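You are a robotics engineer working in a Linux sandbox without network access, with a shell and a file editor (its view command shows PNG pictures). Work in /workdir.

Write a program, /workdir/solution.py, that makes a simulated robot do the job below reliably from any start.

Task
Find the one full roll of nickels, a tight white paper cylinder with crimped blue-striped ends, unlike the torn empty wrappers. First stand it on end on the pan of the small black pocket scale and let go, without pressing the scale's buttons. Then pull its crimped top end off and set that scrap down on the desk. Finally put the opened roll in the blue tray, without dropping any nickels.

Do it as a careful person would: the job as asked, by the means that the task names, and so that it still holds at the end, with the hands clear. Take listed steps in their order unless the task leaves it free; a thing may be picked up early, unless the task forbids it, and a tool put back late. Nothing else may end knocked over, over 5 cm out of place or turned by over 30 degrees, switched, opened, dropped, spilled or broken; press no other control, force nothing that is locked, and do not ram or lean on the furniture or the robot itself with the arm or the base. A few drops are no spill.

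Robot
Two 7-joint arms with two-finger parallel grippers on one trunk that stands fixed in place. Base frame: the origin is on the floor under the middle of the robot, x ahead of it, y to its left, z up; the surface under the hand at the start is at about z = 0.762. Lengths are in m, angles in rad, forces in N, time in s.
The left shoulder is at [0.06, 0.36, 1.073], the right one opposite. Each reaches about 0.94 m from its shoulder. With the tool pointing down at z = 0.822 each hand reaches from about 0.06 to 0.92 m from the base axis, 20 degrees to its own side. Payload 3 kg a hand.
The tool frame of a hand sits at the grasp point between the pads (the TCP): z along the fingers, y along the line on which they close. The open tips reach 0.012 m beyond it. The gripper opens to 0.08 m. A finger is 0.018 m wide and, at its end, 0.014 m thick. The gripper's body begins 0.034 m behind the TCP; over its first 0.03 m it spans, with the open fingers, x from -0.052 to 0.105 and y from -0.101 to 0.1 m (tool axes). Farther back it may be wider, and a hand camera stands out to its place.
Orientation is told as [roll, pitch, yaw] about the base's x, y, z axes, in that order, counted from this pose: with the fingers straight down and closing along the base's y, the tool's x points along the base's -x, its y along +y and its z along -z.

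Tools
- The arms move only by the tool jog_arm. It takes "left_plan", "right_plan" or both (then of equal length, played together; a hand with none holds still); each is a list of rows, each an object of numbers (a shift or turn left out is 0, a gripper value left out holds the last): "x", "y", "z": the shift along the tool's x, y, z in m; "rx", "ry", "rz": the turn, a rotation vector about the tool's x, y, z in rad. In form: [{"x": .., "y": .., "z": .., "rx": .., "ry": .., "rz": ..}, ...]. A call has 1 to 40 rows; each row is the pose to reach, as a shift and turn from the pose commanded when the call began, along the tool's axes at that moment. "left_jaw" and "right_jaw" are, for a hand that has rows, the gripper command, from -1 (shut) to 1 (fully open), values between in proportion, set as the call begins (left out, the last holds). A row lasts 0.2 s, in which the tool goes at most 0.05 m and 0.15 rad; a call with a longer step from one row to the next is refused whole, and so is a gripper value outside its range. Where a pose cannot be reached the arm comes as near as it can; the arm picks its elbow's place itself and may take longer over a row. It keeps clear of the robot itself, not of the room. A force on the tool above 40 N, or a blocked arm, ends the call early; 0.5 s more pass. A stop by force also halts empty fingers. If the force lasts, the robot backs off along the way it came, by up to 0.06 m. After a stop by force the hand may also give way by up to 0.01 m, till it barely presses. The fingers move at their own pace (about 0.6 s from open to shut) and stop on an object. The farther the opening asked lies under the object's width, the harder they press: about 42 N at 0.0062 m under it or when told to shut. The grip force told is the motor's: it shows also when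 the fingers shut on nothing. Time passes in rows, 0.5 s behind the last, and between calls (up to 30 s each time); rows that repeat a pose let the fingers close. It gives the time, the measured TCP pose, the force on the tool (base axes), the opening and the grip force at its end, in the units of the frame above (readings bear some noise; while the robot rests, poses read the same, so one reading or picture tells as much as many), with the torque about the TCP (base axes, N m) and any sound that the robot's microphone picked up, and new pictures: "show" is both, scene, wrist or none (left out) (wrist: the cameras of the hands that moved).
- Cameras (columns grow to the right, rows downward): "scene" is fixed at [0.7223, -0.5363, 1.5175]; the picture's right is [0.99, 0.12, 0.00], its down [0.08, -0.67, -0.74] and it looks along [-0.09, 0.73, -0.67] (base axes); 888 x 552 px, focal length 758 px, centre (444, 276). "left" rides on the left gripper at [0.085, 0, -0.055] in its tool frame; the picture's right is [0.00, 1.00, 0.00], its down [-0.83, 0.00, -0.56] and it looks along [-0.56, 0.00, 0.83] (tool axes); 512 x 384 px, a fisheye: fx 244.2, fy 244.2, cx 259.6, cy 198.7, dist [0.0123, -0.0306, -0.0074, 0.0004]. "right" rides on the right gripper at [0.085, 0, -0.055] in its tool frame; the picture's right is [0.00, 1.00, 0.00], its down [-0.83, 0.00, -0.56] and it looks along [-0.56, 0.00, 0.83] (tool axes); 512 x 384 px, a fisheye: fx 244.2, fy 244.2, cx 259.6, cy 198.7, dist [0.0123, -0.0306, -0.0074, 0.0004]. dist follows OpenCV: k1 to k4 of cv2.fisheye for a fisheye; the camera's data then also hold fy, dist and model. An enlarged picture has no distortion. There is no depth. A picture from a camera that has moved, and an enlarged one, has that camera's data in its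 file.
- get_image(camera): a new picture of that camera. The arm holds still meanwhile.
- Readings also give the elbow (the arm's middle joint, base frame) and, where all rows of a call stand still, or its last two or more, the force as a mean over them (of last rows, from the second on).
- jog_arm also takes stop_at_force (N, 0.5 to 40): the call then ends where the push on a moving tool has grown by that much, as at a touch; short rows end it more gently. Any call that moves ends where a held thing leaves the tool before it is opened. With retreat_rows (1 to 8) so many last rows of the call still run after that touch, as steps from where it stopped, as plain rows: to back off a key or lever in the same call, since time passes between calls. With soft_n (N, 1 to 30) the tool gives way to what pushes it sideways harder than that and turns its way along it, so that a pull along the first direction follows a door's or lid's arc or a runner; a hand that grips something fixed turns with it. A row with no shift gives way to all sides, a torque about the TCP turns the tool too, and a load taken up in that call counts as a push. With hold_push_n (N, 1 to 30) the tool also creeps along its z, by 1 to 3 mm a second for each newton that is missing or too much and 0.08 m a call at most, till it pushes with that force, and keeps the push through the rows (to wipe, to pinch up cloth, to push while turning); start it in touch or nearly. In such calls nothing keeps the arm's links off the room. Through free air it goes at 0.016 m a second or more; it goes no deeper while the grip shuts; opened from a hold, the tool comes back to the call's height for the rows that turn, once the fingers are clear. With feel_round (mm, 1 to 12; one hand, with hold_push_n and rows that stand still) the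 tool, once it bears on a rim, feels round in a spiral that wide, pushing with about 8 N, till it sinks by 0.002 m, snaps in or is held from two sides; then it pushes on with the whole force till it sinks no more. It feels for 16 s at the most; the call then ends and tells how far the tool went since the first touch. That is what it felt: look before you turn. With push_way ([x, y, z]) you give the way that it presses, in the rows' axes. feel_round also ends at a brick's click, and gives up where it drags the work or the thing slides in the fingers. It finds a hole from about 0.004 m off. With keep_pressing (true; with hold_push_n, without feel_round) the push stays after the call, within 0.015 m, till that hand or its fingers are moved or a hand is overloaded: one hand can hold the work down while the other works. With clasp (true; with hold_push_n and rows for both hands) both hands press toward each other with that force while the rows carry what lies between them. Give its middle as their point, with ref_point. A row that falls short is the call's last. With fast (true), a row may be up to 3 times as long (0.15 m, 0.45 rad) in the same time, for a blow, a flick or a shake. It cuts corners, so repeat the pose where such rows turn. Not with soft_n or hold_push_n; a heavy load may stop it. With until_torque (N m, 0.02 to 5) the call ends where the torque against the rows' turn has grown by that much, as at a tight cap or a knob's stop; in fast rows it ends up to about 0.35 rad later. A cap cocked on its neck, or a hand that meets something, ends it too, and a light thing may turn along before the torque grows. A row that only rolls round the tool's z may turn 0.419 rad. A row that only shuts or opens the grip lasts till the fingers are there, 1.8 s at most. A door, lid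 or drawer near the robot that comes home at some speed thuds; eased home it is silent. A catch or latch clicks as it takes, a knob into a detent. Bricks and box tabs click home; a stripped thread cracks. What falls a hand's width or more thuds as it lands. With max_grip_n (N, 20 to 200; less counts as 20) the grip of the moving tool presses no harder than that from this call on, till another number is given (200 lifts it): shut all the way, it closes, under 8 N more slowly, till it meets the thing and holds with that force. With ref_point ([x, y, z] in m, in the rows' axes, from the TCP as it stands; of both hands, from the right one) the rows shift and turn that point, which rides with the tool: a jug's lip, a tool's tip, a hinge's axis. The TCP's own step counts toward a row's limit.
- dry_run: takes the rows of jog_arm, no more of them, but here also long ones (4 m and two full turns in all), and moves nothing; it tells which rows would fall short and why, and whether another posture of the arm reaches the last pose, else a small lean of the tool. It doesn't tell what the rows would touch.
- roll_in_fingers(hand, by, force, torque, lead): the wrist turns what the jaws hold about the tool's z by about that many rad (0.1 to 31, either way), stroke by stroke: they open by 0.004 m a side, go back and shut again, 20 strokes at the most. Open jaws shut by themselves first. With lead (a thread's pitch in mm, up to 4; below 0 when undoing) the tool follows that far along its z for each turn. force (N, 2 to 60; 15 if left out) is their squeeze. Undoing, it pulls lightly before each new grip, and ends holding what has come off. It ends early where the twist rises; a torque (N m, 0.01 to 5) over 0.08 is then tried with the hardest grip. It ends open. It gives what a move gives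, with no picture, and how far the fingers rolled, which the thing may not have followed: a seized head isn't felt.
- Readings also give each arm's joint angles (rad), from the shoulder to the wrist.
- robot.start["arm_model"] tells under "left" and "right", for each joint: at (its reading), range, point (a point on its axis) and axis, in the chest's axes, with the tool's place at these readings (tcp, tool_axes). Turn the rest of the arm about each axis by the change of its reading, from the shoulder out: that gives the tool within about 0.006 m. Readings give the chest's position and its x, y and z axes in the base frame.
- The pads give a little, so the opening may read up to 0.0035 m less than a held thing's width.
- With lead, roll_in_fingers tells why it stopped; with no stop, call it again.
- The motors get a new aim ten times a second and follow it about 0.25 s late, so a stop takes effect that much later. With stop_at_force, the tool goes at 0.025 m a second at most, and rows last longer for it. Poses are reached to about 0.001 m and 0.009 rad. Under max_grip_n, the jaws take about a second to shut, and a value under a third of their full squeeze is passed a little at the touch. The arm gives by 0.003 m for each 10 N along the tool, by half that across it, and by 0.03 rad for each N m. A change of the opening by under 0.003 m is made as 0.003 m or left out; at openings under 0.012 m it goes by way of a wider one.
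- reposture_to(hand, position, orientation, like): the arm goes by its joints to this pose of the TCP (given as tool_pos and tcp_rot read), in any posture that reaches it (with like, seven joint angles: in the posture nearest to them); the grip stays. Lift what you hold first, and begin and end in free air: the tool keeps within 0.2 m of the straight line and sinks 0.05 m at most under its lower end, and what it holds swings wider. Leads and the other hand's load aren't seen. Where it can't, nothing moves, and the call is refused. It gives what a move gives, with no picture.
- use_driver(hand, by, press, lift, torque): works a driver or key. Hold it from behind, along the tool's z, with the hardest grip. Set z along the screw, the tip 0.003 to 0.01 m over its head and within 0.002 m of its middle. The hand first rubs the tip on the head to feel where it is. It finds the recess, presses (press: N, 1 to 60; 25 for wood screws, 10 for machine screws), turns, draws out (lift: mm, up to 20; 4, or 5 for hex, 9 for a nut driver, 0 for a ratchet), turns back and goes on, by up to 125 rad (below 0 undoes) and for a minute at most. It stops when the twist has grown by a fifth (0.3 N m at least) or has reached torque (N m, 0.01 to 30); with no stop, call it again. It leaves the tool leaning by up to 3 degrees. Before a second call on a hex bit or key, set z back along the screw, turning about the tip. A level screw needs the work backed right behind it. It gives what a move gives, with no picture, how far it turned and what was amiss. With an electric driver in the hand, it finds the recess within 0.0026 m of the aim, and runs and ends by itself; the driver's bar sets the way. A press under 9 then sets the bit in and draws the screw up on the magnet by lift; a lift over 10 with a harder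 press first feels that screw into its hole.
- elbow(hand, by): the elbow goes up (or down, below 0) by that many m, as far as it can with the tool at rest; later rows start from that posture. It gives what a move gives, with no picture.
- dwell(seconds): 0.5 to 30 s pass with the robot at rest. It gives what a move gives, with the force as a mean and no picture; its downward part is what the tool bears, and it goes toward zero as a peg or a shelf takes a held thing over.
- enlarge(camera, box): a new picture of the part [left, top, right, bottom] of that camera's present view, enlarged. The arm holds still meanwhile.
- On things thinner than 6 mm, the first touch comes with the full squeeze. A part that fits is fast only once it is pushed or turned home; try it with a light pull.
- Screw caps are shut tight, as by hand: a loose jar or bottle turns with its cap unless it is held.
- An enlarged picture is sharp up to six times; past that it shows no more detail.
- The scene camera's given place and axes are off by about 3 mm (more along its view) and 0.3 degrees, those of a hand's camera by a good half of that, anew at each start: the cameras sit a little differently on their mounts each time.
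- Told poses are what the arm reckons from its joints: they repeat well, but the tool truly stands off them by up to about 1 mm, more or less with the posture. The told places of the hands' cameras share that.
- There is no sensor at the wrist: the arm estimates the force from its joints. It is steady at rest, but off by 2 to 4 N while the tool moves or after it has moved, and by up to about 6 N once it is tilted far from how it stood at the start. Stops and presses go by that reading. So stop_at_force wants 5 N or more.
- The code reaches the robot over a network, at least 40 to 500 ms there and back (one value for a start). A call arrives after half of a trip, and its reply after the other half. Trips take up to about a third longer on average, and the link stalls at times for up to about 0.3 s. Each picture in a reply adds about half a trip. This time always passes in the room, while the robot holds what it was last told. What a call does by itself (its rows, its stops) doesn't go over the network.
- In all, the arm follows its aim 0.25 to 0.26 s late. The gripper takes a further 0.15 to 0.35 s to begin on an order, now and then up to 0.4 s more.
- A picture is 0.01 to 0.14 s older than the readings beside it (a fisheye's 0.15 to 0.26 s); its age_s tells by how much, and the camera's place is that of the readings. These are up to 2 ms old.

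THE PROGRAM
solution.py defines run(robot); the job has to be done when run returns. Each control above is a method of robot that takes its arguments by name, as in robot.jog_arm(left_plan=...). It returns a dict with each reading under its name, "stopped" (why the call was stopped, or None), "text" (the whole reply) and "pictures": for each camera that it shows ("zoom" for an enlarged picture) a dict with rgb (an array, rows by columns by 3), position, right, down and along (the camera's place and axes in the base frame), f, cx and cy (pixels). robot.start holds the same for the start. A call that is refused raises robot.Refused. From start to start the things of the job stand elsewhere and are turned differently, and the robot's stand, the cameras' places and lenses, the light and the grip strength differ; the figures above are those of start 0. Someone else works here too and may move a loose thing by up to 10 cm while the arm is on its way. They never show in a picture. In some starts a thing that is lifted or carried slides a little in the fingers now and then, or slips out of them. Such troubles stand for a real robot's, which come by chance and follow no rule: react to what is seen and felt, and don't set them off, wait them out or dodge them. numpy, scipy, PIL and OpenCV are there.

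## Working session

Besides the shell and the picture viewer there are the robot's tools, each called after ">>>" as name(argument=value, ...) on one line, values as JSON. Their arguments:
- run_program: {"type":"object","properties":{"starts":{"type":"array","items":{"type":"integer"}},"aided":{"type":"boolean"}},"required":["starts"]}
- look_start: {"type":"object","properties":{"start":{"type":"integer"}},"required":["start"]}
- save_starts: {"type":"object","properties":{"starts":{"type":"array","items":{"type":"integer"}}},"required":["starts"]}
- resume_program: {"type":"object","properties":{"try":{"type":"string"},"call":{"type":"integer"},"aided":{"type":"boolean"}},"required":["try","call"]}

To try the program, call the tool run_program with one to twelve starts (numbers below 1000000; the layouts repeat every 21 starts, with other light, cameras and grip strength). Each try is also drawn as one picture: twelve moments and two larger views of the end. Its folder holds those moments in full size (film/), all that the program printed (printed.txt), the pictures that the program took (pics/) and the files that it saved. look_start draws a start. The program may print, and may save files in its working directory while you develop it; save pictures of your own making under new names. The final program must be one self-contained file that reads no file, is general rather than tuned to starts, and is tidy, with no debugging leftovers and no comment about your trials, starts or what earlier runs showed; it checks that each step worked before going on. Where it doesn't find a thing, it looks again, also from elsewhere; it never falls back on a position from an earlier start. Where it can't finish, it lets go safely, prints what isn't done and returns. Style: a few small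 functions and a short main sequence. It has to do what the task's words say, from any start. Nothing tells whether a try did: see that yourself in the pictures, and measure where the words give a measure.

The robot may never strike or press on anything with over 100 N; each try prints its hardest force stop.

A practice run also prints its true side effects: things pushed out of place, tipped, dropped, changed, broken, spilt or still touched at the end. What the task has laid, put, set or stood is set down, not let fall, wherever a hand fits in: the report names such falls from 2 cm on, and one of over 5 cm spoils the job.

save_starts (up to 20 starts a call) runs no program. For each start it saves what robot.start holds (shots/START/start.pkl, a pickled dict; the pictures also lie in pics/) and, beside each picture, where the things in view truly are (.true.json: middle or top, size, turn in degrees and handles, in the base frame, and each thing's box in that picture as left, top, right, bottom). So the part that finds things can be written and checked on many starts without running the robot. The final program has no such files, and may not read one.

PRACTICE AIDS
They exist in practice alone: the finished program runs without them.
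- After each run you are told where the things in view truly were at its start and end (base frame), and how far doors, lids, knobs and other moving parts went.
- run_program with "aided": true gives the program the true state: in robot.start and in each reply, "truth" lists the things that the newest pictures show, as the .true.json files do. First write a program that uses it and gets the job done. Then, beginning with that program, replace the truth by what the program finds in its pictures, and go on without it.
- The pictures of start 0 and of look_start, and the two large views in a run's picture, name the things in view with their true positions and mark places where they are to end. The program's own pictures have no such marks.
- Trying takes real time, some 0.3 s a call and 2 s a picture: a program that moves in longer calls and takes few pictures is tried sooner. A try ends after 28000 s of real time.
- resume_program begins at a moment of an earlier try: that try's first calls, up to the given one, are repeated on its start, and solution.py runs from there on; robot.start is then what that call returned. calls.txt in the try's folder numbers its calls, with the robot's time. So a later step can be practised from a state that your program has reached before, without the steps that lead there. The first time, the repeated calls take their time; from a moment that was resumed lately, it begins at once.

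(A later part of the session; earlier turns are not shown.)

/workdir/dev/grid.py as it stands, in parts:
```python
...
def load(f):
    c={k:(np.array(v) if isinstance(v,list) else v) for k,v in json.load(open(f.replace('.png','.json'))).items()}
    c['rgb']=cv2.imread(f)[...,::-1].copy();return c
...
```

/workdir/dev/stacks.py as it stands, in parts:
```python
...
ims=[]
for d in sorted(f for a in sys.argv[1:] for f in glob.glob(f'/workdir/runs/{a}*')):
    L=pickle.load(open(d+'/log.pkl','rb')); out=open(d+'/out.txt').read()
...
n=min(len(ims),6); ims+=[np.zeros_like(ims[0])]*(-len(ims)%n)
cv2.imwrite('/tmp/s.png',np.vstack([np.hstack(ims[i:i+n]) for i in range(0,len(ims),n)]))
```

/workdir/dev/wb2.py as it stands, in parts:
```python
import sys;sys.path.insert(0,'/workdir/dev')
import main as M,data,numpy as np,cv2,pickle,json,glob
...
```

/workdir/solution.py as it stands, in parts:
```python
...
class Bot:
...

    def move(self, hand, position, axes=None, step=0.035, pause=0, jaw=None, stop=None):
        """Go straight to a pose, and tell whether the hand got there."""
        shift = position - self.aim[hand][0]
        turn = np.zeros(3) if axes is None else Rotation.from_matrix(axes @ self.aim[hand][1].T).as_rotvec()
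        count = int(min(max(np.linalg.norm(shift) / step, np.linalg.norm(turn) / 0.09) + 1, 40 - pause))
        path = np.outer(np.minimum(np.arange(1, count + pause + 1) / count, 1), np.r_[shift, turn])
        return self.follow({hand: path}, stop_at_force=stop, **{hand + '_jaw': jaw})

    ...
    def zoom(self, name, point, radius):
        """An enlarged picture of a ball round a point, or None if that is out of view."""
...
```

>>> run_program(starts=[60059,340267,603723,426654,292585,577971,261645,141001,232979,892417,891767])

```text
start 60059: the program ran to its end; ended at 98 s after 70 calls; force stops 0; side effects: none; picture: runs/031_start60059/film.png
truly, at the start (base frame, m): nickel roll middle [0.873, -0.007, 0.803], turned -90.0 degrees; scale pan top [0.75, 0.22, 0.78], turned -90.0 degrees; coin tray middle [0.55, 0.029, 0.776], turned 180.0 degrees; nickel middle [0.65, -0.26, 0.763], turned -80.0 degrees; nickel middle [0.648, -0.201, 0.763], turned -90.0 degrees; nickel middle [0.65, -0.327, 0.763], turned -100.0 degrees; nickel middle [0.649, -0.35, 0.763], turned -75.0 degrees; small loupe lens middle [0.713, -0.278, 0.771], turned to -0.0 degrees (shut 0.0, open -170.0); nickel middle [0.651, -0.137, 0.763], turned -10.0 degrees; nickel middle [0.649, -0.373, 0.763], turned -85.0 degrees; folding loupe middle [0.72, -0.269, 0.771], turned -90.0 degrees; scale power button middle [0.678, 0.248, 0.775], slid to -0.0 (shut 0.0, open 0.002); nickel middle [0.649, -0.113, 0.763], turned -5.0 degrees; large loupe lens middle [0.734, -0.237, 0.771], turned to -145.0 degrees (shut 0.0, open -170.0); scale tare button middle [0.678, 0.192, 0.775], slid to -0.0 (shut 0.0, open 0.002); nickel middle [0.648, -0.086, 0.763], turned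 -12.0 degrees
truly, at the end (base frame, m): nickel roll middle [0.547, 0.038, 0.807], turned -25.0 degrees; scale pan top [0.75, 0.22, 0.78], turned -90.0 degrees; coin tray middle [0.55, 0.029, 0.776], turned 180.0 degrees; nickel middle [0.644, -0.036, 0.763], turned -15.0 degrees; nickel middle [0.646, -0.06, 0.763], turned -20.0 degrees; nickel middle [0.648, -0.086, 0.763], turned -12.0 degrees; crimped wrapper end middle [0.501, 0.204, 0.767], turned -25.0 degrees; nickel middle [0.649, -0.113, 0.763], turned -5.0 degrees; nickel middle [0.651, -0.137, 0.763], turned -10.0 degrees; scale tare button middle [0.678, 0.192, 0.775], slid to -0.0 (shut 0.0, open 0.002); scale power button middle [0.678, 0.248, 0.775], slid to -0.0 (shut 0.0, open 0.002); pocket scale middle [0.73, 0.22, 0.767], turned -90.0 degrees; scale pan middle [0.75, 0.22, 0.779], slid to 0.0 (shut 0.0, open 0.003); microscope power button middle [0.742, 0.335, 0.777], slid to -0.0 (shut 0.0, open 0.002); large loupe lens middle [0.734, -0.237, 0.771], turned to -145.0 degrees (shut 0.0, open -170.0); focus ring middle [0.788, 0.39, 0.896], turned to 0.0 degrees (shut 0.0, open 180.0)
truly, parts that move: small loupe lens turns from 0 (shut) to -170 (open) degrees: -0 at the start, -0 to -0 on the way, -0 at the end; scale power button slides from 0 (shut) to 2 (open) mm: -0 at the start, -0 to -0 on the way, -0 at the end; large loupe lens turns from 0 (shut) to -170 (open) degrees: -145 at the start, -145 to -145 on the way, -145 at the end; scale tare button slides from 0 (shut) to 2 (open) mm: -0 at the start, -0 to -0 on the way, -0 at the end; focus ring turns from 0 (shut) to 180 (open) degrees: 0 at the start, 0 to 0 on the way, 0 at the end; coin case lid turns from 0 (shut) to 105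 (open) degrees: -0 at the start, -0 to -0 on the way, -0 at the end; scale pan slides from 0 (shut) to 3 (open) mm: 0 at the start, 0 to 2.9 on the way, 0 at the end; microscope power button slides from 0 (shut) to 2 (open) mm: -0 at the start, -0 to -0 on the way, -0 at the end
Done.

start 340267: the program ran to its end; ended at 101 s after 71 calls; force stops 0; side effects: none; picture: runs/031_start340267/film.png
truly, at the start (base frame, m): nickel roll middle [0.873, -0.107, 0.803], turned -90.0 degrees; scale pan top [0.75, 0.12, 0.78], turned -90.0 degrees; coin tray middle [0.555, -0.197, 0.776], turned -76.0 degrees; focus ring middle [0.788, 0.29, 0.896], turned to 0.0 degrees (shut 0.0, open 180.0); coin microscope middle [0.8, 0.29, 0.896], turned -90.0 degrees; nickel middle [0.648, -0.301, 0.763], turned -90.0 degrees; nickel middle [0.65, -0.237, 0.763], turned -10.0 degrees; nickel middle [0.649, -0.213, 0.763], turned -5.0 degrees; nickel middle [0.65, -0.36, 0.763], turned -80.0 degrees; large loupe lens middle [0.734, -0.337, 0.771], turned to -145.0 degrees (shut 0.0, open -170.0); folding loupe middle [0.72, -0.369, 0.771], turned -90.0 degrees; nickel middle [0.648, -0.186, 0.763], turned -12.0 degrees; small loupe lens middle [0.713, -0.378, 0.771], turned to -0.0 degrees (shut 0.0, open -170.0); scale power button middle [0.678, 0.148, 0.775], slid to -0.0 (shut 0.0, open 0.002); nickel middle [0.646, -0.16, 0.763], turned -20.0 degrees; microscope power button middle [0.742, 0.235, 0.777], slid to -0.0 (shut 0.0, open 0.002)
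truly, at the end (base frame, m): nickel roll middle [0.553, -0.191, 0.806], turned -18.0 degrees; scale pan top [0.75, 0.12, 0.78], turned -90.0 degrees; coin tray middle [0.555, -0.197, 0.776], turned -76.0 degrees; nickel middle [0.65, -0.237, 0.763], turned -10.0 degrees; nickel middle [0.649, -0.213, 0.763], turned -5.0 degrees; nickel middle [0.648, -0.186, 0.763], turned -12.0 degrees; nickel middle [0.648, -0.301, 0.763], turned -90.0 degrees; nickel middle [0.646, -0.16, 0.763], turned -20.0 degrees; nickel middle [0.644, -0.136, 0.763], turned -15.0 degrees; nickel middle [0.65, -0.36, 0.763], turned -80.0 degrees; large loupe lens middle [0.734, -0.337, 0.771], turned to -145.0 degrees (shut 0.0, open -170.0); folding loupe middle [0.72, -0.369, 0.771], turned -90.0 degrees; small loupe lens middle [0.713, -0.378, 0.771], turned to -0.0 degrees (shut 0.0, open -170.0); scale tare button middle [0.678, 0.092, 0.775], slid to -0.0 (shut 0.0, open 0.002); scale power button middle [0.678, 0.148, 0.775], slid to -0.0 (shut 0.0, open 0.002); pocket scale middle [0.73, 0.12, 0.767], turned -90.0 degrees
truly, parts that move: focus ring turns from 0 (shut) to 180 (open) degrees: 0 at the start, 0 to 0 on the way, 0 at the end; large loupe lens turns from 0 (shut) to -170 (open) degrees: -145 at the start, -145 to -145 on the way, -145 at the end; small loupe lens turns from 0 (shut) to -170 (open) degrees: -0 at the start, -0 to -0 on the way, -0 at the end; scale power button slides from 0 (shut) to 2 (open) mm: -0 at the start, -0 to -0 on the way, -0 at the end; microscope power button slides from 0 (shut) to 2 (open) mm: -0 at the start, -0 to -0 on the way, -0 at the end; coin case lid turns from 0 (shut) to 105 (open) degrees: -0 at the start, -0 to -0 on the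 way, -0 at the end; scale pan slides from 0 (shut) to 3 (open) mm: 0 at the start, 0 to 2.8 on the way, 0 at the end; scale tare button slides from 0 (shut) to 2 (open) mm: -0 at the start, -0 to -0 on the way, -0 at the end
Done.

start 603723: the program ran to its end; ended at 114 s after 71 calls; force stops 0; side effects: none; picture: runs/031_start603723/film.png
truly, at the start (base frame, m): nickel roll middle [0.873, -0.057, 0.803], turned -90.0 degrees; scale pan top [0.75, 0.17, 0.78], turned -90.0 degrees; coin tray middle [0.553, -0.07, 0.776], turned 4.0 degrees; focus ring middle [0.788, 0.34, 0.896], turned to 0.0 degrees (shut 0.0, open 180.0); nickel middle [0.651, -0.187, 0.763], turned -10.0 degrees; nickel middle [0.649, -0.163, 0.763], turned -5.0 degrees; nickel middle [0.648, -0.136, 0.763], turned -12.0 degrees; nickel middle [0.648, -0.251, 0.763], turned -90.0 degrees; nickel middle [0.646, -0.11, 0.763], turned -20.0 degrees; coin microscope middle [0.8, 0.34, 0.896], turned -90.0 degrees; nickel middle [0.644, -0.086, 0.763], turned -15.0 degrees; scale power button middle [0.678, 0.198, 0.775], slid to -0.0 (shut 0.0, open 0.002); nickel middle [0.65, -0.31, 0.763], turned -80.0 degrees; microscope power button middle [0.742, 0.285, 0.777], slid to -0.0 (shut 0.0, open 0.002); coin case lid middle [0.569, 0.485, 0.785], turned to -0.0 degrees (shut 0.0, open 105.0); nickel middle [0.602, 0.469, 0.773], turned -70.0 degrees
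truly, at the end (base frame, m): nickel roll middle [0.553, -0.063, 0.807], turned -26.0 degrees; scale pan top [0.75, 0.17, 0.78], turned -90.0 degrees; coin tray middle [0.553, -0.07, 0.776], turned 4.0 degrees; nickel middle [0.646, -0.11, 0.763], turned -20.0 degrees; nickel middle [0.644, -0.086, 0.763], turned -15.0 degrees; nickel middle [0.648, -0.136, 0.763], turned -12.0 degrees; nickel middle [0.649, -0.163, 0.763], turned -5.0 degrees; nickel middle [0.651, -0.187, 0.763], turned -10.0 degrees; nickel middle [0.648, -0.251, 0.763], turned -90.0 degrees; scale tare button middle [0.678, 0.142, 0.775], slid to -0.0 (shut 0.0, open 0.002); crimped wrapper end middle [0.5, 0.203, 0.767], turned -26.0 degrees; nickel middle [0.65, -0.31, 0.763], turned -80.0 degrees; scale power button middle [0.678, 0.198, 0.775], slid to -0.0 (shut 0.0, open 0.002); large loupe lens middle [0.734, -0.287, 0.771], turned to -145.0 degrees (shut 0.0, open -170.0); pocket scale middle [0.73, 0.17, 0.767], turned -90.0 degrees; scale pan middle [0.75, 0.17, 0.779], slid to 0.0 (shut 0.0, open 0.003)
truly, parts that move: focus ring turns from 0 (shut) to 180 (open) degrees: 0 at the start, 0 to 0 on the way, 0 at the end; scale power button slides from 0 (shut) to 2 (open) mm: -0 at the start, -0 to -0 on the way, -0 at the end; microscope power button slides from 0 (shut) to 2 (open) mm: -0 at the start, -0 to -0 on the way, -0 at the end; coin case lid turns from 0 (shut) to 105 (open) degrees: -0 at the start, -0 to -0 on the way, -0 at the end; scale pan slides from 0 (shut) to 3 (open) mm: 0 at the start, 0 to 3 on the way, 0 at the end; scale tare button slides from 0 (shut) to 2 (open) mm: -0 at the start, -0 to -0 on the way, -0 at the end; large loupe lens turns from 0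 (shut) to -170 (open) degrees: -145 at the start, -145 to -145 on the way, -145 at the end; small loupe lens turns from 0 (shut) to -170 (open) degrees: -0 at the start, -0 to -0 on the way, -0 at the end
Done.

start 426654: the program ran to its end; ended at 105 s after 72 calls; force stops 0; side effects: none; picture: runs/031_start426654/film.png
truly, at the start (base frame, m): nickel roll middle [0.873, -0.056, 0.803], turned -90.0 degrees; scale pan top [0.75, 0.17, 0.78], turned -90.0 degrees; coin tray middle [0.557, -0.195, 0.776], turned -73.0 degrees; scale power button middle [0.678, 0.198, 0.775], slid to -0.0 (shut 0.0, open 0.002); scale tare button middle [0.678, 0.142, 0.775], slid to -0.0 (shut 0.0, open 0.002); nickel middle [0.648, -0.251, 0.763], turned -90.0 degrees; nickel middle [0.651, -0.31, 0.763], turned -80.0 degrees; focus ring middle [0.788, 0.34, 0.896], turned to 0.0 degrees (shut 0.0, open 180.0); nickel middle [0.65, -0.377, 0.763], turned -100.0 degrees; nickel middle [0.651, -0.187, 0.763], turned -10.0 degrees; nickel middle [0.649, -0.4, 0.763], turned -75.0 degrees; nickel middle [0.649, -0.162, 0.763], turned -5.0 degrees; pocket scale middle [0.73, 0.17, 0.767], turned -90.0 degrees; scale pan middle [0.75, 0.17, 0.779], slid to 0.0 (shut 0.0, open 0.003); nickel middle [0.649, -0.423, 0.763], turned -85.0 degrees; microscope power button middle [0.742, 0.285, 0.777], slid to -0.0 (shut 0.0, open 0.002)
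truly, at the end (base frame, m): nickel roll middle [0.555, -0.184, 0.807], turned -23.0 degrees; scale pan top [0.75, 0.17, 0.78], turned -90.0 degrees; coin tray middle [0.557, -0.195, 0.776], turned -73.0 degrees; nickel middle [0.648, -0.251, 0.763], turned -90.0 degrees; nickel middle [0.651, -0.187, 0.763], turned -10.0 degrees; nickel middle [0.649, -0.162, 0.763], turned -5.0 degrees; nickel middle [0.651, -0.31, 0.763], turned -80.0 degrees; nickel middle [0.648, -0.136, 0.763], turned -12.0 degrees; nickel middle [0.646, -0.11, 0.763], turned -20.0 degrees; nickel middle [0.65, -0.377, 0.763], turned -100.0 degrees; nickel middle [0.644, -0.086, 0.763], turned -15.0 degrees; small loupe lens middle [0.713, -0.328, 0.771], turned to -0.0 degrees (shut 0.0, open -170.0); folding loupe middle [0.72, -0.319, 0.771], turned -90.0 degrees; large loupe lens middle [0.734, -0.287, 0.771], turned to -145.0 degrees (shut 0.0, open -170.0); scale tare button middle [0.678, 0.142, 0.775], slid to -0.0 (shut 0.0, open 0.002); crimped wrapper end middle [0.499, 0.207, 0.767], turned -24.0 degrees
truly, parts that move: scale power button slides from 0 (shut) to 2 (open) mm: -0 at the start, -0 to -0 on the way, -0 at the end; scale tare button slides from 0 (shut) to 2 (open) mm: -0 at the start, -0 to -0 on the way, -0 at the end; focus ring turns from 0 (shut) to 180 (open) degrees: 0 at the start, 0 to 0 on the way, 0 at the end; scale pan slides from 0 (shut) to 3 (open) mm: 0 at the start, 0 to 3 on the way, 0 at the end; microscope power button slides from 0 (shut) to 2 (open) mm: -0 at the start, -0 to -0 on the way, -0 at the end; coin case lid turns from 0 (shut) to 105 (open) degrees: -0 at the start, -0 to -0 on the way, -0 at the end; large loupe lens turns from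 0 (shut) to -170 (open) degrees: -145 at the start, -145 to -145 on the way, -145 at the end; small loupe lens turns from 0 (shut) to -170 (open) degrees: -0 at the start, -0 to -0 on the way, -0 at the end
Done.

start 292585: the program ran to its end; ended at 104 s after 70 calls; force stops 0; side effects: none; picture: runs/031_start292585/film.png
truly, at the start (base frame, m): nickel roll middle [0.873, -0.007, 0.803], turned -90.0 degrees; scale pan top [0.75, 0.22, 0.78], turned -90.0 degrees; coin tray middle [0.556, 0.014, 0.776], turned -172.0 degrees; focus ring middle [0.788, 0.39, 0.896], turned to 0.0 degrees (shut 0.0, open 180.0); nickel middle [0.648, -0.201, 0.763], turned -90.0 degrees; coin microscope middle [0.8, 0.39, 0.896], turned -90.0 degrees; nickel middle [0.651, -0.137, 0.763], turned -10.0 degrees; scale power button middle [0.678, 0.248, 0.775], slid to -0.0 (shut 0.0, open 0.002); nickel middle [0.65, -0.26, 0.763], turned -80.0 degrees; nickel middle [0.649, -0.113, 0.763], turned -5.0 degrees; nickel middle [0.648, -0.086, 0.763], turned -12.0 degrees; scale tare button middle [0.678, 0.192, 0.775], slid to -0.0 (shut 0.0, open 0.002); microscope power button middle [0.742, 0.335, 0.777], slid to -0.0 (shut 0.0, open 0.002); nickel middle [0.65, -0.327, 0.763], turned -100.0 degrees; nickel middle [0.646, -0.06, 0.763], turned -20.0 degrees; coin case lid middle [0.569, 0.535, 0.785], turned to -0.0 degrees (shut 0.0, open 105.0)
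truly, at the end (base frame, m): nickel roll middle [0.556, 0.017, 0.807], turned -26.0 degrees; scale pan top [0.75, 0.22, 0.78], turned -90.0 degrees; coin tray middle [0.556, 0.014, 0.776], turned -172.0 degrees; nickel middle [0.644, -0.036, 0.763], turned -15.0 degrees; nickel middle [0.646, -0.06, 0.763], turned -20.0 degrees; nickel middle [0.648, -0.086, 0.763], turned -12.0 degrees; nickel middle [0.649, -0.113, 0.763], turned -5.0 degrees; nickel middle [0.651, -0.137, 0.763], turned -10.0 degrees; crimped wrapper end middle [0.501, 0.201, 0.767], turned -26.0 degrees; scale tare button middle [0.678, 0.192, 0.775], slid to -0.0 (shut 0.0, open 0.002); nickel middle [0.648, -0.201, 0.763], turned -90.0 degrees; scale power button middle [0.678, 0.248, 0.775], slid to -0.0 (shut 0.0, open 0.002); pocket scale middle [0.73, 0.22, 0.767], turned -90.0 degrees; scale pan middle [0.75, 0.22, 0.779], slid to 0.0 (shut 0.0, open 0.003); nickel middle [0.65, -0.26, 0.763], turned -80.0 degrees; large loupe lens middle [0.734, -0.237, 0.771], turned to -145.0 degrees (shut 0.0, open -170.0)
truly, parts that move: focus ring turns from 0 (shut) to 180 (open) degrees: 0 at the start, 0 to 0 on the way, 0 at the end; scale power button slides from 0 (shut) to 2 (open) mm: -0 at the start, -0 to -0 on the way, -0 at the end; scale tare button slides from 0 (shut) to 2 (open) mm: -0 at the start, -0 to -0 on the way, -0 at the end; microscope power button slides from 0 (shut) to 2 (open) mm: -0 at the start, -0 to -0 on the way, -0 at the end; coin case lid turns from 0 (shut) to 105 (open) degrees: -0 at the start, -0 to -0 on the way, -0 at the end; small loupe lens turns from 0 (shut) to -170 (open) degrees: -0 at the start, -0 to -0 on the way, -0 at the end; scale pan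 slides from 0 (shut) to 3 (open) mm: 0 at the start, 0 to 2.9 on the way, 0 at the end; large loupe lens turns from 0 (shut) to -170 (open) degrees: -145 at the start, -145 to -145 on the way, -145 at the end
Done.

start 577971: the program ran to its end; ended at 96 s after 70 calls; force stops 0; side effects: none; picture: runs/031_start577971/film.png
truly, at the start (base frame, m): nickel roll middle [0.873, -0.056, 0.803], turned -90.0 degrees; scale pan top [0.75, 0.17, 0.78], turned -90.0 degrees; coin tray middle [0.553, -0.051, 0.776], turned -17.0 degrees; nickel middle [0.648, -0.251, 0.763], turned -90.0 degrees; nickel middle [0.651, -0.187, 0.763], turned -10.0 degrees; nickel middle [0.649, -0.162, 0.763], turned -5.0 degrees; scale power button middle [0.678, 0.198, 0.775], slid to -0.0 (shut 0.0, open 0.002); nickel middle [0.648, -0.136, 0.763], turned -12.0 degrees; scale tare button middle [0.678, 0.142, 0.775], slid to -0.0 (shut 0.0, open 0.002); nickel middle [0.651, -0.31, 0.763], turned -80.0 degrees; nickel middle [0.646, -0.11, 0.763], turned -20.0 degrees; nickel middle [0.644, -0.086, 0.763], turned -15.0 degrees; nickel middle [0.65, -0.377, 0.763], turned -100.0 degrees; focus ring middle [0.788, 0.34, 0.896], turned to 0.0 degrees (shut 0.0, open 180.0); pocket scale middle [0.73, 0.17, 0.767], turned -90.0 degrees; small loupe lens middle [0.713, -0.328, 0.771], turned to -0.0 degrees (shut 0.0, open -170.0)
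truly, at the end (base frame, m): nickel roll middle [0.551, -0.047, 0.807], turned -25.0 degrees; scale pan top [0.75, 0.17, 0.78], turned -90.0 degrees; coin tray middle [0.553, -0.051, 0.776], turned -17.0 degrees; nickel middle [0.644, -0.086, 0.763], turned -15.0 degrees; nickel middle [0.646, -0.11, 0.763], turned -20.0 degrees; nickel middle [0.648, -0.136, 0.763], turned -12.0 degrees; nickel middle [0.649, -0.162, 0.763], turned -5.0 degrees; nickel middle [0.651, -0.187, 0.763], turned -10.0 degrees; crimped wrapper end middle [0.5, 0.205, 0.767], turned -26.0 degrees; scale tare button middle [0.678, 0.142, 0.775], slid to -0.0 (shut 0.0, open 0.002); scale power button middle [0.678, 0.198, 0.775], slid to -0.0 (shut 0.0, open 0.002); pocket scale middle [0.73, 0.17, 0.767], turned -90.0 degrees; scale pan middle [0.75, 0.17, 0.779], slid to 0.0 (shut 0.0, open 0.003); large loupe lens middle [0.734, -0.287, 0.771], turned to -145.0 degrees (shut 0.0, open -170.0); folding loupe middle [0.72, -0.319, 0.771], turned -90.0 degrees; small loupe lens middle [0.713, -0.328, 0.771], turned to -0.0 degrees (shut 0.0, open -170.0)
truly, parts that move: scale power button slides from 0 (shut) to 2 (open) mm: -0 at the start, -0 to -0 on the way, -0 at the end; scale tare button slides from 0 (shut) to 2 (open) mm: -0 at the start, -0 to -0 on the way, -0 at the end; focus ring turns from 0 (shut) to 180 (open) degrees: 0 at the start, 0 to 0 on the way, 0 at the end; small loupe lens turns from 0 (shut) to -170 (open) degrees: -0 at the start, -0 to -0 on the way, -0 at the end; coin case lid turns from 0 (shut) to 105 (open) degrees: -0 at the start, -0 to -0 on the way, -0 at the end; scale pan slides from 0 (shut) to 3 (open) mm: 0 at the start, 0 to 3.1 on the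 way, 0 at the end; microscope power button slides from 0 (shut) to 2 (open) mm: -0 at the start, -0 to -0 on the way, -0 at the end; large loupe lens turns from 0 (shut) to -170 (open) degrees: -145 at the start, -145 to -145 on the way, -145 at the end
Done.

start 261645: the program ran to its end; ended at 113 s after 70 calls; force stops 0; side effects: none; picture: runs/031_start261645/film.png
truly, at the start (base frame, m): nickel roll middle [0.873, -0.057, 0.803], turned -90.0 degrees; scale pan top [0.75, 0.17, 0.78], turned -90.0 degrees; coin tray middle [0.584, -0.014, 0.777], turned 174.0 degrees; nickel middle [0.65, -0.31, 0.763], turned -80.0 degrees; nickel middle [0.648, -0.251, 0.763], turned -90.0 degrees; nickel middle [0.65, -0.377, 0.763], turned -100.0 degrees; nickel middle [0.651, -0.187, 0.763], turned -10.0 degrees; small loupe lens middle [0.713, -0.328, 0.771], turned to -0.0 degrees (shut 0.0, open -170.0); folding loupe middle [0.72, -0.319, 0.771], turned -90.0 degrees; nickel middle [0.649, -0.4, 0.763], turned -75.0 degrees; nickel middle [0.649, -0.163, 0.763], turned -5.0 degrees; large loupe lens middle [0.734, -0.287, 0.771], turned to -145.0 degrees (shut 0.0, open -170.0); focus ring middle [0.788, 0.34, 0.896], turned to 0.0 degrees (shut 0.0, open 180.0); nickel middle [0.649, -0.423, 0.763], turned -85.0 degrees; nickel middle [0.648, -0.136, 0.763], turned -12.0 degrees; nickel middle [0.646, -0.11, 0.763], turned -20.0 degrees
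truly, at the end (base frame, m): nickel roll middle [0.582, -0.002, 0.807], turned -21.0 degrees; scale pan top [0.75, 0.17, 0.78], turned -90.0 degrees; coin tray middle [0.584, -0.014, 0.777], turned 174.0 degrees; nickel middle [0.644, -0.086, 0.763], turned -15.0 degrees; nickel middle [0.646, -0.11, 0.763], turned -20.0 degrees; nickel middle [0.648, -0.136, 0.763], turned -12.0 degrees; nickel middle [0.649, -0.163, 0.763], turned -5.0 degrees; nickel middle [0.651, -0.187, 0.763], turned -10.0 degrees; scale tare button middle [0.678, 0.142, 0.775], slid to -0.0 (shut 0.0, open 0.002); crimped wrapper end middle [0.5, 0.201, 0.767], turned -22.0 degrees; scale power button middle [0.678, 0.198, 0.775], slid to -0.0 (shut 0.0, open 0.002); pocket scale middle [0.73, 0.17, 0.767], turned -90.0 degrees; nickel middle [0.648, -0.251, 0.763], turned -90.0 degrees; scale pan middle [0.75, 0.17, 0.779], slid to 0.0 (shut 0.0, open 0.003); microscope power button middle [0.742, 0.285, 0.777], slid to -0.0 (shut 0.0, open 0.002); focus ring middle [0.788, 0.34, 0.896], turned to 0.0 degrees (shut 0.0, open 180.0)
truly, parts that move: small loupe lens turns from 0 (shut) to -170 (open) degrees: -0 at the start, -0 to -0 on the way, -0 at the end; large loupe lens turns from 0 (shut) to -170 (open) degrees: -145 at the start, -145 to -145 on the way, -145 at the end; focus ring turns from 0 (shut) to 180 (open) degrees: 0 at the start, 0 to 0 on the way, 0 at the end; coin case lid turns from 0 (shut) to 105 (open) degrees: -0 at the start, -0 to -0 on the way, -0 at the end; scale power button slides from 0 (shut) to 2 (open) mm: -0 at the start, -0 to -0 on the way, -0 at the end; scale pan slides from 0 (shut) to 3 (open) mm: 0 at the start, 0 to 2.9 on the way, 0 at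 the end; scale tare button slides from 0 (shut) to 2 (open) mm: -0 at the start, -0 to -0 on the way, -0 at the end; microscope power button slides from 0 (shut) to 2 (open) mm: -0 at the start, -0 to -0 on the way, -0 at the end
Done.

start 141001: the program ran to its end; ended at 105 s after 70 calls; force stops 0; side effects: none; picture: runs/031_start141001/film.png
truly, at the start (base frame, m): nickel roll middle [0.873, -0.007, 0.803], turned -90.0 degrees; scale pan top [0.75, 0.22, 0.78], turned -90.0 degrees; coin tray middle [0.548, -0.01, 0.776], turned 44.0 degrees; focus ring middle [0.788, 0.39, 0.896], turned to 0.0 degrees (shut 0.0, open 180.0); scale tare button middle [0.678, 0.192, 0.775], slid to -0.0 (shut 0.0, open 0.002); scale power button middle [0.678, 0.248, 0.775], slid to -0.0 (shut 0.0, open 0.002); nickel middle [0.651, -0.137, 0.763], turned -10.0 degrees; nickel middle [0.649, -0.113, 0.763], turned -5.0 degrees; nickel middle [0.648, -0.201, 0.763], turned -90.0 degrees; nickel middle [0.648, -0.086, 0.763], turned -12.0 degrees; scale pan middle [0.75, 0.22, 0.779], slid to 0.0 (shut 0.0, open 0.003); pocket scale middle [0.73, 0.22, 0.767], turned -90.0 degrees; nickel middle [0.646, -0.06, 0.763], turned -20.0 degrees; coin microscope middle [0.8, 0.39, 0.896], turned -90.0 degrees; nickel middle [0.644, -0.036, 0.763], turned -15.0 degrees; nickel middle [0.65, -0.26, 0.763], turned -80.0 degrees
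truly, at the end (base frame, m): nickel roll middle [0.545, -0.007, 0.807], turned -29.0 degrees; scale pan top [0.75, 0.22, 0.78], turned -90.0 degrees; coin tray middle [0.548, -0.01, 0.776], turned 44.0 degrees; nickel middle [0.644, -0.036, 0.763], turned -15.0 degrees; nickel middle [0.646, -0.06, 0.763], turned -20.0 degrees; nickel middle [0.648, -0.086, 0.763], turned -12.0 degrees; nickel middle [0.649, -0.113, 0.763], turned -5.0 degrees; nickel middle [0.651, -0.137, 0.763], turned -10.0 degrees; crimped wrapper end middle [0.5, 0.204, 0.767], turned -28.0 degrees; nickel middle [0.648, -0.201, 0.763], turned -90.0 degrees; scale tare button middle [0.678, 0.192, 0.775], slid to -0.0 (shut 0.0, open 0.002); scale power button middle [0.678, 0.248, 0.775], slid to -0.0 (shut 0.0, open 0.002); nickel middle [0.65, -0.26, 0.763], turned -80.0 degrees; pocket scale middle [0.73, 0.22, 0.767], turned -90.0 degrees; scale pan middle [0.75, 0.22, 0.779], slid to 0.0 (shut 0.0, open 0.003); large loupe lens middle [0.734, -0.237, 0.771], turned to -145.0 degrees (shut 0.0, open -170.0)
truly, parts that move: focus ring turns from 0 (shut) to 180 (open) degrees: 0 at the start, 0 to 0 on the way, 0 at the end; scale tare button slides from 0 (shut) to 2 (open) mm: -0 at the start, -0 to -0 on the way, -0 at the end; scale power button slides from 0 (shut) to 2 (open) mm: -0 at the start, -0 to -0 on the way, -0 at the end; scale pan slides from 0 (shut) to 3 (open) mm: 0 at the start, 0 to 2.9 on the way, 0 at the end; coin case lid turns from 0 (shut) to 105 (open) degrees: -0 at the start, -0 to -0 on the way, -0 at the end; microscope power button slides from 0 (shut) to 2 (open) mm: -0 at the start, -0 to -0 on the way, -0 at the end; small loupe lens turns from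 0 (shut) to -170 (open) degrees: -0 at the start, -0 to -0 on the way, -0 at the end; large loupe lens turns from 0 (shut) to -170 (open) degrees: -145 at the start, -145 to -145 on the way, -145 at the end
Done.

start 232979: the program ran to its end; ended at 98 s after 70 calls; force stops 0; side effects: none; picture: runs/031_start232979/film.png
truly, at the start (base frame, m): nickel roll middle [0.873, -0.056, 0.803], turned -90.0 degrees; scale pan top [0.75, 0.17, 0.78], turned -90.0 degrees; coin tray middle [0.554, -0.141, 0.776], turned -3.0 degrees; scale tare button middle [0.678, 0.142, 0.775], slid to -0.0 (shut 0.0, open 0.002); scale power button middle [0.678, 0.198, 0.775], slid to -0.0 (shut 0.0, open 0.002); nickel middle [0.651, -0.187, 0.763], turned -10.0 degrees; nickel middle [0.649, -0.162, 0.763], turned -5.0 degrees; nickel middle [0.648, -0.251, 0.763], turned -90.0 degrees; nickel middle [0.648, -0.136, 0.763], turned -12.0 degrees; focus ring middle [0.788, 0.34, 0.896], turned to 0.0 degrees (shut 0.0, open 180.0); nickel middle [0.646, -0.11, 0.763], turned -20.0 degrees; pocket scale middle [0.73, 0.17, 0.767], turned -90.0 degrees; scale pan middle [0.75, 0.17, 0.779], slid to 0.0 (shut 0.0, open 0.003); nickel middle [0.644, -0.086, 0.763], turned -15.0 degrees; nickel middle [0.651, -0.31, 0.763], turned -80.0 degrees; microscope power button middle [0.742, 0.285, 0.777], slid to -0.0 (shut 0.0, open 0.002)
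truly, at the end (base frame, m): nickel roll middle [0.551, -0.135, 0.807], turned -25.0 degrees; scale pan top [0.75, 0.17, 0.78], turned -90.0 degrees; coin tray middle [0.554, -0.141, 0.776], turned -3.0 degrees; nickel middle [0.651, -0.187, 0.763], turned -10.0 degrees; nickel middle [0.649, -0.162, 0.763], turned -5.0 degrees; nickel middle [0.648, -0.136, 0.763], turned -12.0 degrees; nickel middle [0.648, -0.251, 0.763], turned -90.0 degrees; nickel middle [0.646, -0.11, 0.763], turned -20.0 degrees; nickel middle [0.644, -0.086, 0.763], turned -15.0 degrees; large loupe lens middle [0.734, -0.287, 0.771], turned to -145.0 degrees (shut 0.0, open -170.0); folding loupe middle [0.72, -0.319, 0.771], turned -90.0 degrees; small loupe lens middle [0.713, -0.328, 0.771], turned to -0.0 degrees (shut 0.0, open -170.0); scale tare button middle [0.678, 0.142, 0.775], slid to -0.0 (shut 0.0, open 0.002); crimped wrapper end middle [0.501, 0.204, 0.767], turned -25.0 degrees; scale power button middle [0.678, 0.198, 0.775], slid to -0.0 (shut 0.0, open 0.002); pocket scale middle [0.73, 0.17, 0.767], turned -90.0 degrees
truly, parts that move: scale tare button slides from 0 (shut) to 2 (open) mm: -0 at the start, -0 to -0 on the way, -0 at the end; scale power button slides from 0 (shut) to 2 (open) mm: -0 at the start, -0 to -0 on the way, -0 at the end; focus ring turns from 0 (shut) to 180 (open) degrees: 0 at the start, 0 to 0 on the way, 0 at the end; scale pan slides from 0 (shut) to 3 (open) mm: 0 at the start, 0 to 2 on the way, 0 at the end; microscope power button slides from 0 (shut) to 2 (open) mm: -0 at the start, -0 to -0 on the way, -0 at the end; coin case lid turns from 0 (shut) to 105 (open) degrees: -0 at the start, -0 to -0 on the way, -0 at the end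; large loupe lens turns from 0 (shut) to -170 (open) degrees: -145 at the start, -145 to -145 on the way, -145 at the end; small loupe lens turns from 0 (shut) to -170 (open) degrees: -0 at the start, -0 to -0 on the way, -0 at the end
Done.

start 892417: the program ran to its end; ended at 99 s after 72 calls; force stops 0; side effects: none; picture: runs/031_start892417/film.png
truly, at the start (base frame, m): nickel roll middle [0.873, -0.107, 0.803], turned -90.0 degrees; scale pan top [0.75, 0.12, 0.78], turned -90.0 degrees; coin tray middle [0.541, -0.167, 0.776], turned 3.0 degrees; scale tare button middle [0.678, 0.092, 0.775], slid to -0.0 (shut 0.0, open 0.002); scale power button middle [0.678, 0.148, 0.775], slid to -0.0 (shut 0.0, open 0.002); focus ring middle [0.788, 0.29, 0.896], turned to 0.0 degrees (shut 0.0, open 180.0); pocket scale middle [0.73, 0.12, 0.767], turned -90.0 degrees; nickel middle [0.648, -0.301, 0.763], turned -90.0 degrees; nickel middle [0.65, -0.237, 0.763], turned -10.0 degrees; nickel middle [0.649, -0.213, 0.763], turned -5.0 degrees; scale pan middle [0.75, 0.12, 0.779], slid to 0.0 (shut 0.0, open 0.003); nickel middle [0.648, -0.186, 0.763], turned -12.0 degrees; nickel middle [0.646, -0.16, 0.763], turned -20.0 degrees; nickel middle [0.65, -0.36, 0.763], turned -80.0 degrees; microscope power button middle [0.742, 0.235, 0.777], slid to -0.0 (shut 0.0, open 0.002); nickel middle [0.644, -0.136, 0.763], turned -15.0 degrees
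truly, at the end (base frame, m): nickel roll middle [0.539, -0.157, 0.807], turned -17.0 degrees; scale pan top [0.75, 0.12, 0.78], turned -90.0 degrees; coin tray middle [0.541, -0.167, 0.776], turned 3.0 degrees; nickel middle [0.649, -0.213, 0.763], turned -5.0 degrees; nickel middle [0.648, -0.186, 0.763], turned -12.0 degrees; nickel middle [0.65, -0.237, 0.763], turned -10.0 degrees; nickel middle [0.646, -0.16, 0.763], turned -20.0 degrees; nickel middle [0.644, -0.136, 0.763], turned -15.0 degrees; nickel middle [0.648, -0.301, 0.763], turned -90.0 degrees; nickel middle [0.65, -0.36, 0.763], turned -80.0 degrees; large loupe lens middle [0.734, -0.337, 0.771], turned to -145.0 degrees (shut 0.0, open -170.0); folding loupe middle [0.72, -0.369, 0.771], turned -90.0 degrees; small loupe lens middle [0.713, -0.378, 0.771], turned to -0.0 degrees (shut 0.0, open -170.0); crimped wrapper end middle [0.501, 0.206, 0.767], turned -17.0 degrees; nickel middle [0.65, -0.427, 0.763], turned -100.0 degrees; coin case lid middle [0.569, 0.435, 0.785], turned to -0.0 degrees (shut 0.0, open 105.0)
truly, parts that move: scale tare button slides from 0 (shut) to 2 (open) mm: -0 at the start, -0 to -0 on the way, -0 at the end; scale power button slides from 0 (shut) to 2 (open) mm: -0 at the start, -0 to -0 on the way, -0 at the end; focus ring turns from 0 (shut) to 180 (open) degrees: 0 at the start, 0 to 0 on the way, 0 at the end; scale pan slides from 0 (shut) to 3 (open) mm: 0 at the start, 0 to 3 on the way, 0 at the end; microscope power button slides from 0 (shut) to 2 (open) mm: -0 at the start, -0 to -0 on the way, -0 at the end; coin case lid turns from 0 (shut) to 105 (open) degrees: -0 at the start, -0 to -0 on the way, -0 at the end; large loupe lens turns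 from 0 (shut) to -170 (open) degrees: -145 at the start, -145 to -145 on the way, -145 at the end; small loupe lens turns from 0 (shut) to -170 (open) degrees: -0 at the start, -0 to -0 on the way, -0 at the end
Done.

start 891767: the program ran to its end; ended at 129 s after 73 calls; force stops 0; side effects: none; picture: runs/031_start891767/film.png
truly, at the start (base frame, m): nickel roll middle [0.873, -0.057, 0.803], turned -90.0 degrees; scale pan top [0.75, 0.17, 0.78], turned -90.0 degrees; coin tray middle [0.531, -0.128, 0.776], turned 83.0 degrees; focus ring middle [0.788, 0.34, 0.896], turned to 0.0 degrees (shut 0.0, open 180.0); scale power button middle [0.678, 0.198, 0.775], slid to -0.0 (shut 0.0, open 0.002); scale tare button middle [0.678, 0.142, 0.775], slid to -0.0 (shut 0.0, open 0.002); scale pan middle [0.75, 0.17, 0.779], slid to 0.0 (shut 0.0, open 0.003); pocket scale middle [0.73, 0.17, 0.767], turned -90.0 degrees; coin microscope middle [0.8, 0.34, 0.896], turned -90.0 degrees; microscope power button middle [0.742, 0.285, 0.777], slid to -0.0 (shut 0.0, open 0.002); nickel middle [0.648, -0.251, 0.763], turned -90.0 degrees; nickel middle [0.651, -0.187, 0.763], turned -10.0 degrees; nickel middle [0.649, -0.163, 0.763], turned -5.0 degrees; nickel middle [0.65, -0.31, 0.763], turned -80.0 degrees; nickel middle [0.648, -0.136, 0.763], turned -12.0 degrees; nickel middle [0.646, -0.11, 0.763], turned -20.0 degrees
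truly, at the end (base frame, m): nickel roll middle [0.528, -0.116, 0.806], turned -22.0 degrees; scale pan top [0.75, 0.17, 0.78], turned -90.0 degrees; coin tray middle [0.531, -0.128, 0.776], turned 83.0 degrees; nickel middle [0.649, -0.163, 0.763], turned -5.0 degrees; nickel middle [0.651, -0.187, 0.763], turned -10.0 degrees; nickel middle [0.648, -0.136, 0.763], turned -12.0 degrees; nickel middle [0.646, -0.11, 0.763], turned -20.0 degrees; nickel middle [0.644, -0.086, 0.763], turned -15.0 degrees; nickel middle [0.648, -0.251, 0.763], turned -90.0 degrees; nickel middle [0.65, -0.31, 0.763], turned -80.0 degrees; crimped wrapper end middle [0.5, 0.204, 0.767], turned -22.0 degrees; scale tare button middle [0.678, 0.142, 0.775], slid to -0.0 (shut 0.0, open 0.002); large loupe lens middle [0.734, -0.287, 0.771], turned to -145.0 degrees (shut 0.0, open -170.0); folding loupe middle [0.72, -0.319, 0.771], turned -90.0 degrees; small loupe lens middle [0.713, -0.328, 0.771], turned to -0.0 degrees (shut 0.0, open -170.0); nickel middle [0.65, -0.377, 0.763], turned -100.0 degrees
truly, parts that move: focus ring turns from 0 (shut) to 180 (open) degrees: 0 at the start, 0 to 0 on the way, 0 at the end; scale power button slides from 0 (shut) to 2 (open) mm: -0 at the start, -0 to -0 on the way, -0 at the end; scale tare button slides from 0 (shut) to 2 (open) mm: -0 at the start, -0 to -0 on the way, -0 at the end; scale pan slides from 0 (shut) to 3 (open) mm: 0 at the start, 0 to 2.8 on the way, 0 at the end; microscope power button slides from 0 (shut) to 2 (open) mm: -0 at the start, -0 to -0 on the way, -0 at the end; coin case lid turns from 0 (shut) to 105 (open) degrees: -0 at the start, -0 to -0 on the way, -0 at the end; small loupe lens turns from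 0 (shut) to -170 (open) degrees: -0 at the start, -0 to -0 on the way, -0 at the end; large loupe lens turns from 0 (shut) to -170 (open) degrees: -145 at the start, -145 to -145 on the way, -145 at the end
Done.
```

```bash
cd /workdir && cat > dev/final.py <<'E'
# per try: roll on the pan (hand withdrawn), scrap on the desk, opened roll in the tray
import sys,glob,cv2,json,numpy as np
sys.path.insert(0,'/workdir/dev')
cols=[]
for d in sorted(f for a in sys.argv[1:] for f in glob.glob(f'/workdir/runs/{a}*')):
    Z=sorted(glob.glob(d+'/pics/*zoom.png'));F=sorted(glob.glob(d+'/pics/*.png'))
    def pos(f):return np.array(json.load(open(f[:-4]+'.json'))['position'])
    R=[f for f in F if f.endswith('right.png') and pos(f)[1]>0 and pos(f)[0]>0.55]
    onpan=F[F.index(R[1])-1]
    def crop(f,a,b,c,e,size):
        im=cv2.imread(f)[::-1,::-1];h,w=im.shape[:2]
        return cv2.resize(im[int(a*h):int(b*h),int(c*w):int(e*w)],size,interpolation=cv2.INTER_AREA).copy()
    L=[f for f in F if f.endswith('left.png') and abs(pos(f)[1]-0.33)<0.04 and pos(f)[2]<0.95]
    a=crop(onpan,0.05,1,.15,.85,(140,190));b=crop(L[0],.62,.92,.37,.62,(140,126));c=crop(Z[-1],.05,.92,.3,.7,(140,304))
    cv2.putText(a,d.split('start')[-1],(3,14),0,0.5,(0,255,255),1);cols.append(np.vstack([a,b,c]))
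    print(d.split('/')[-1],open(d+'/printed.txt').read().strip(), 'thud' in open(d+'/calls.txt').read())
cv2.imwrite('/tmp/s.png',np.hstack(cols))
E
python3 dev/final.py 031; cmp solution.py runs/031_start60059/solution.py && echo same
```

```text
031_start141001 Done. False
031_start232979 Done. False
031_start261645 Done. False
031_start292585 Done. False
031_start340267 Done. False
031_start426654 Done. False
031_start577971 Done. False
031_start60059 Done. False
031_start603723 Done. False
031_start891767 Done. False
031_start892417 Done. False
same
```

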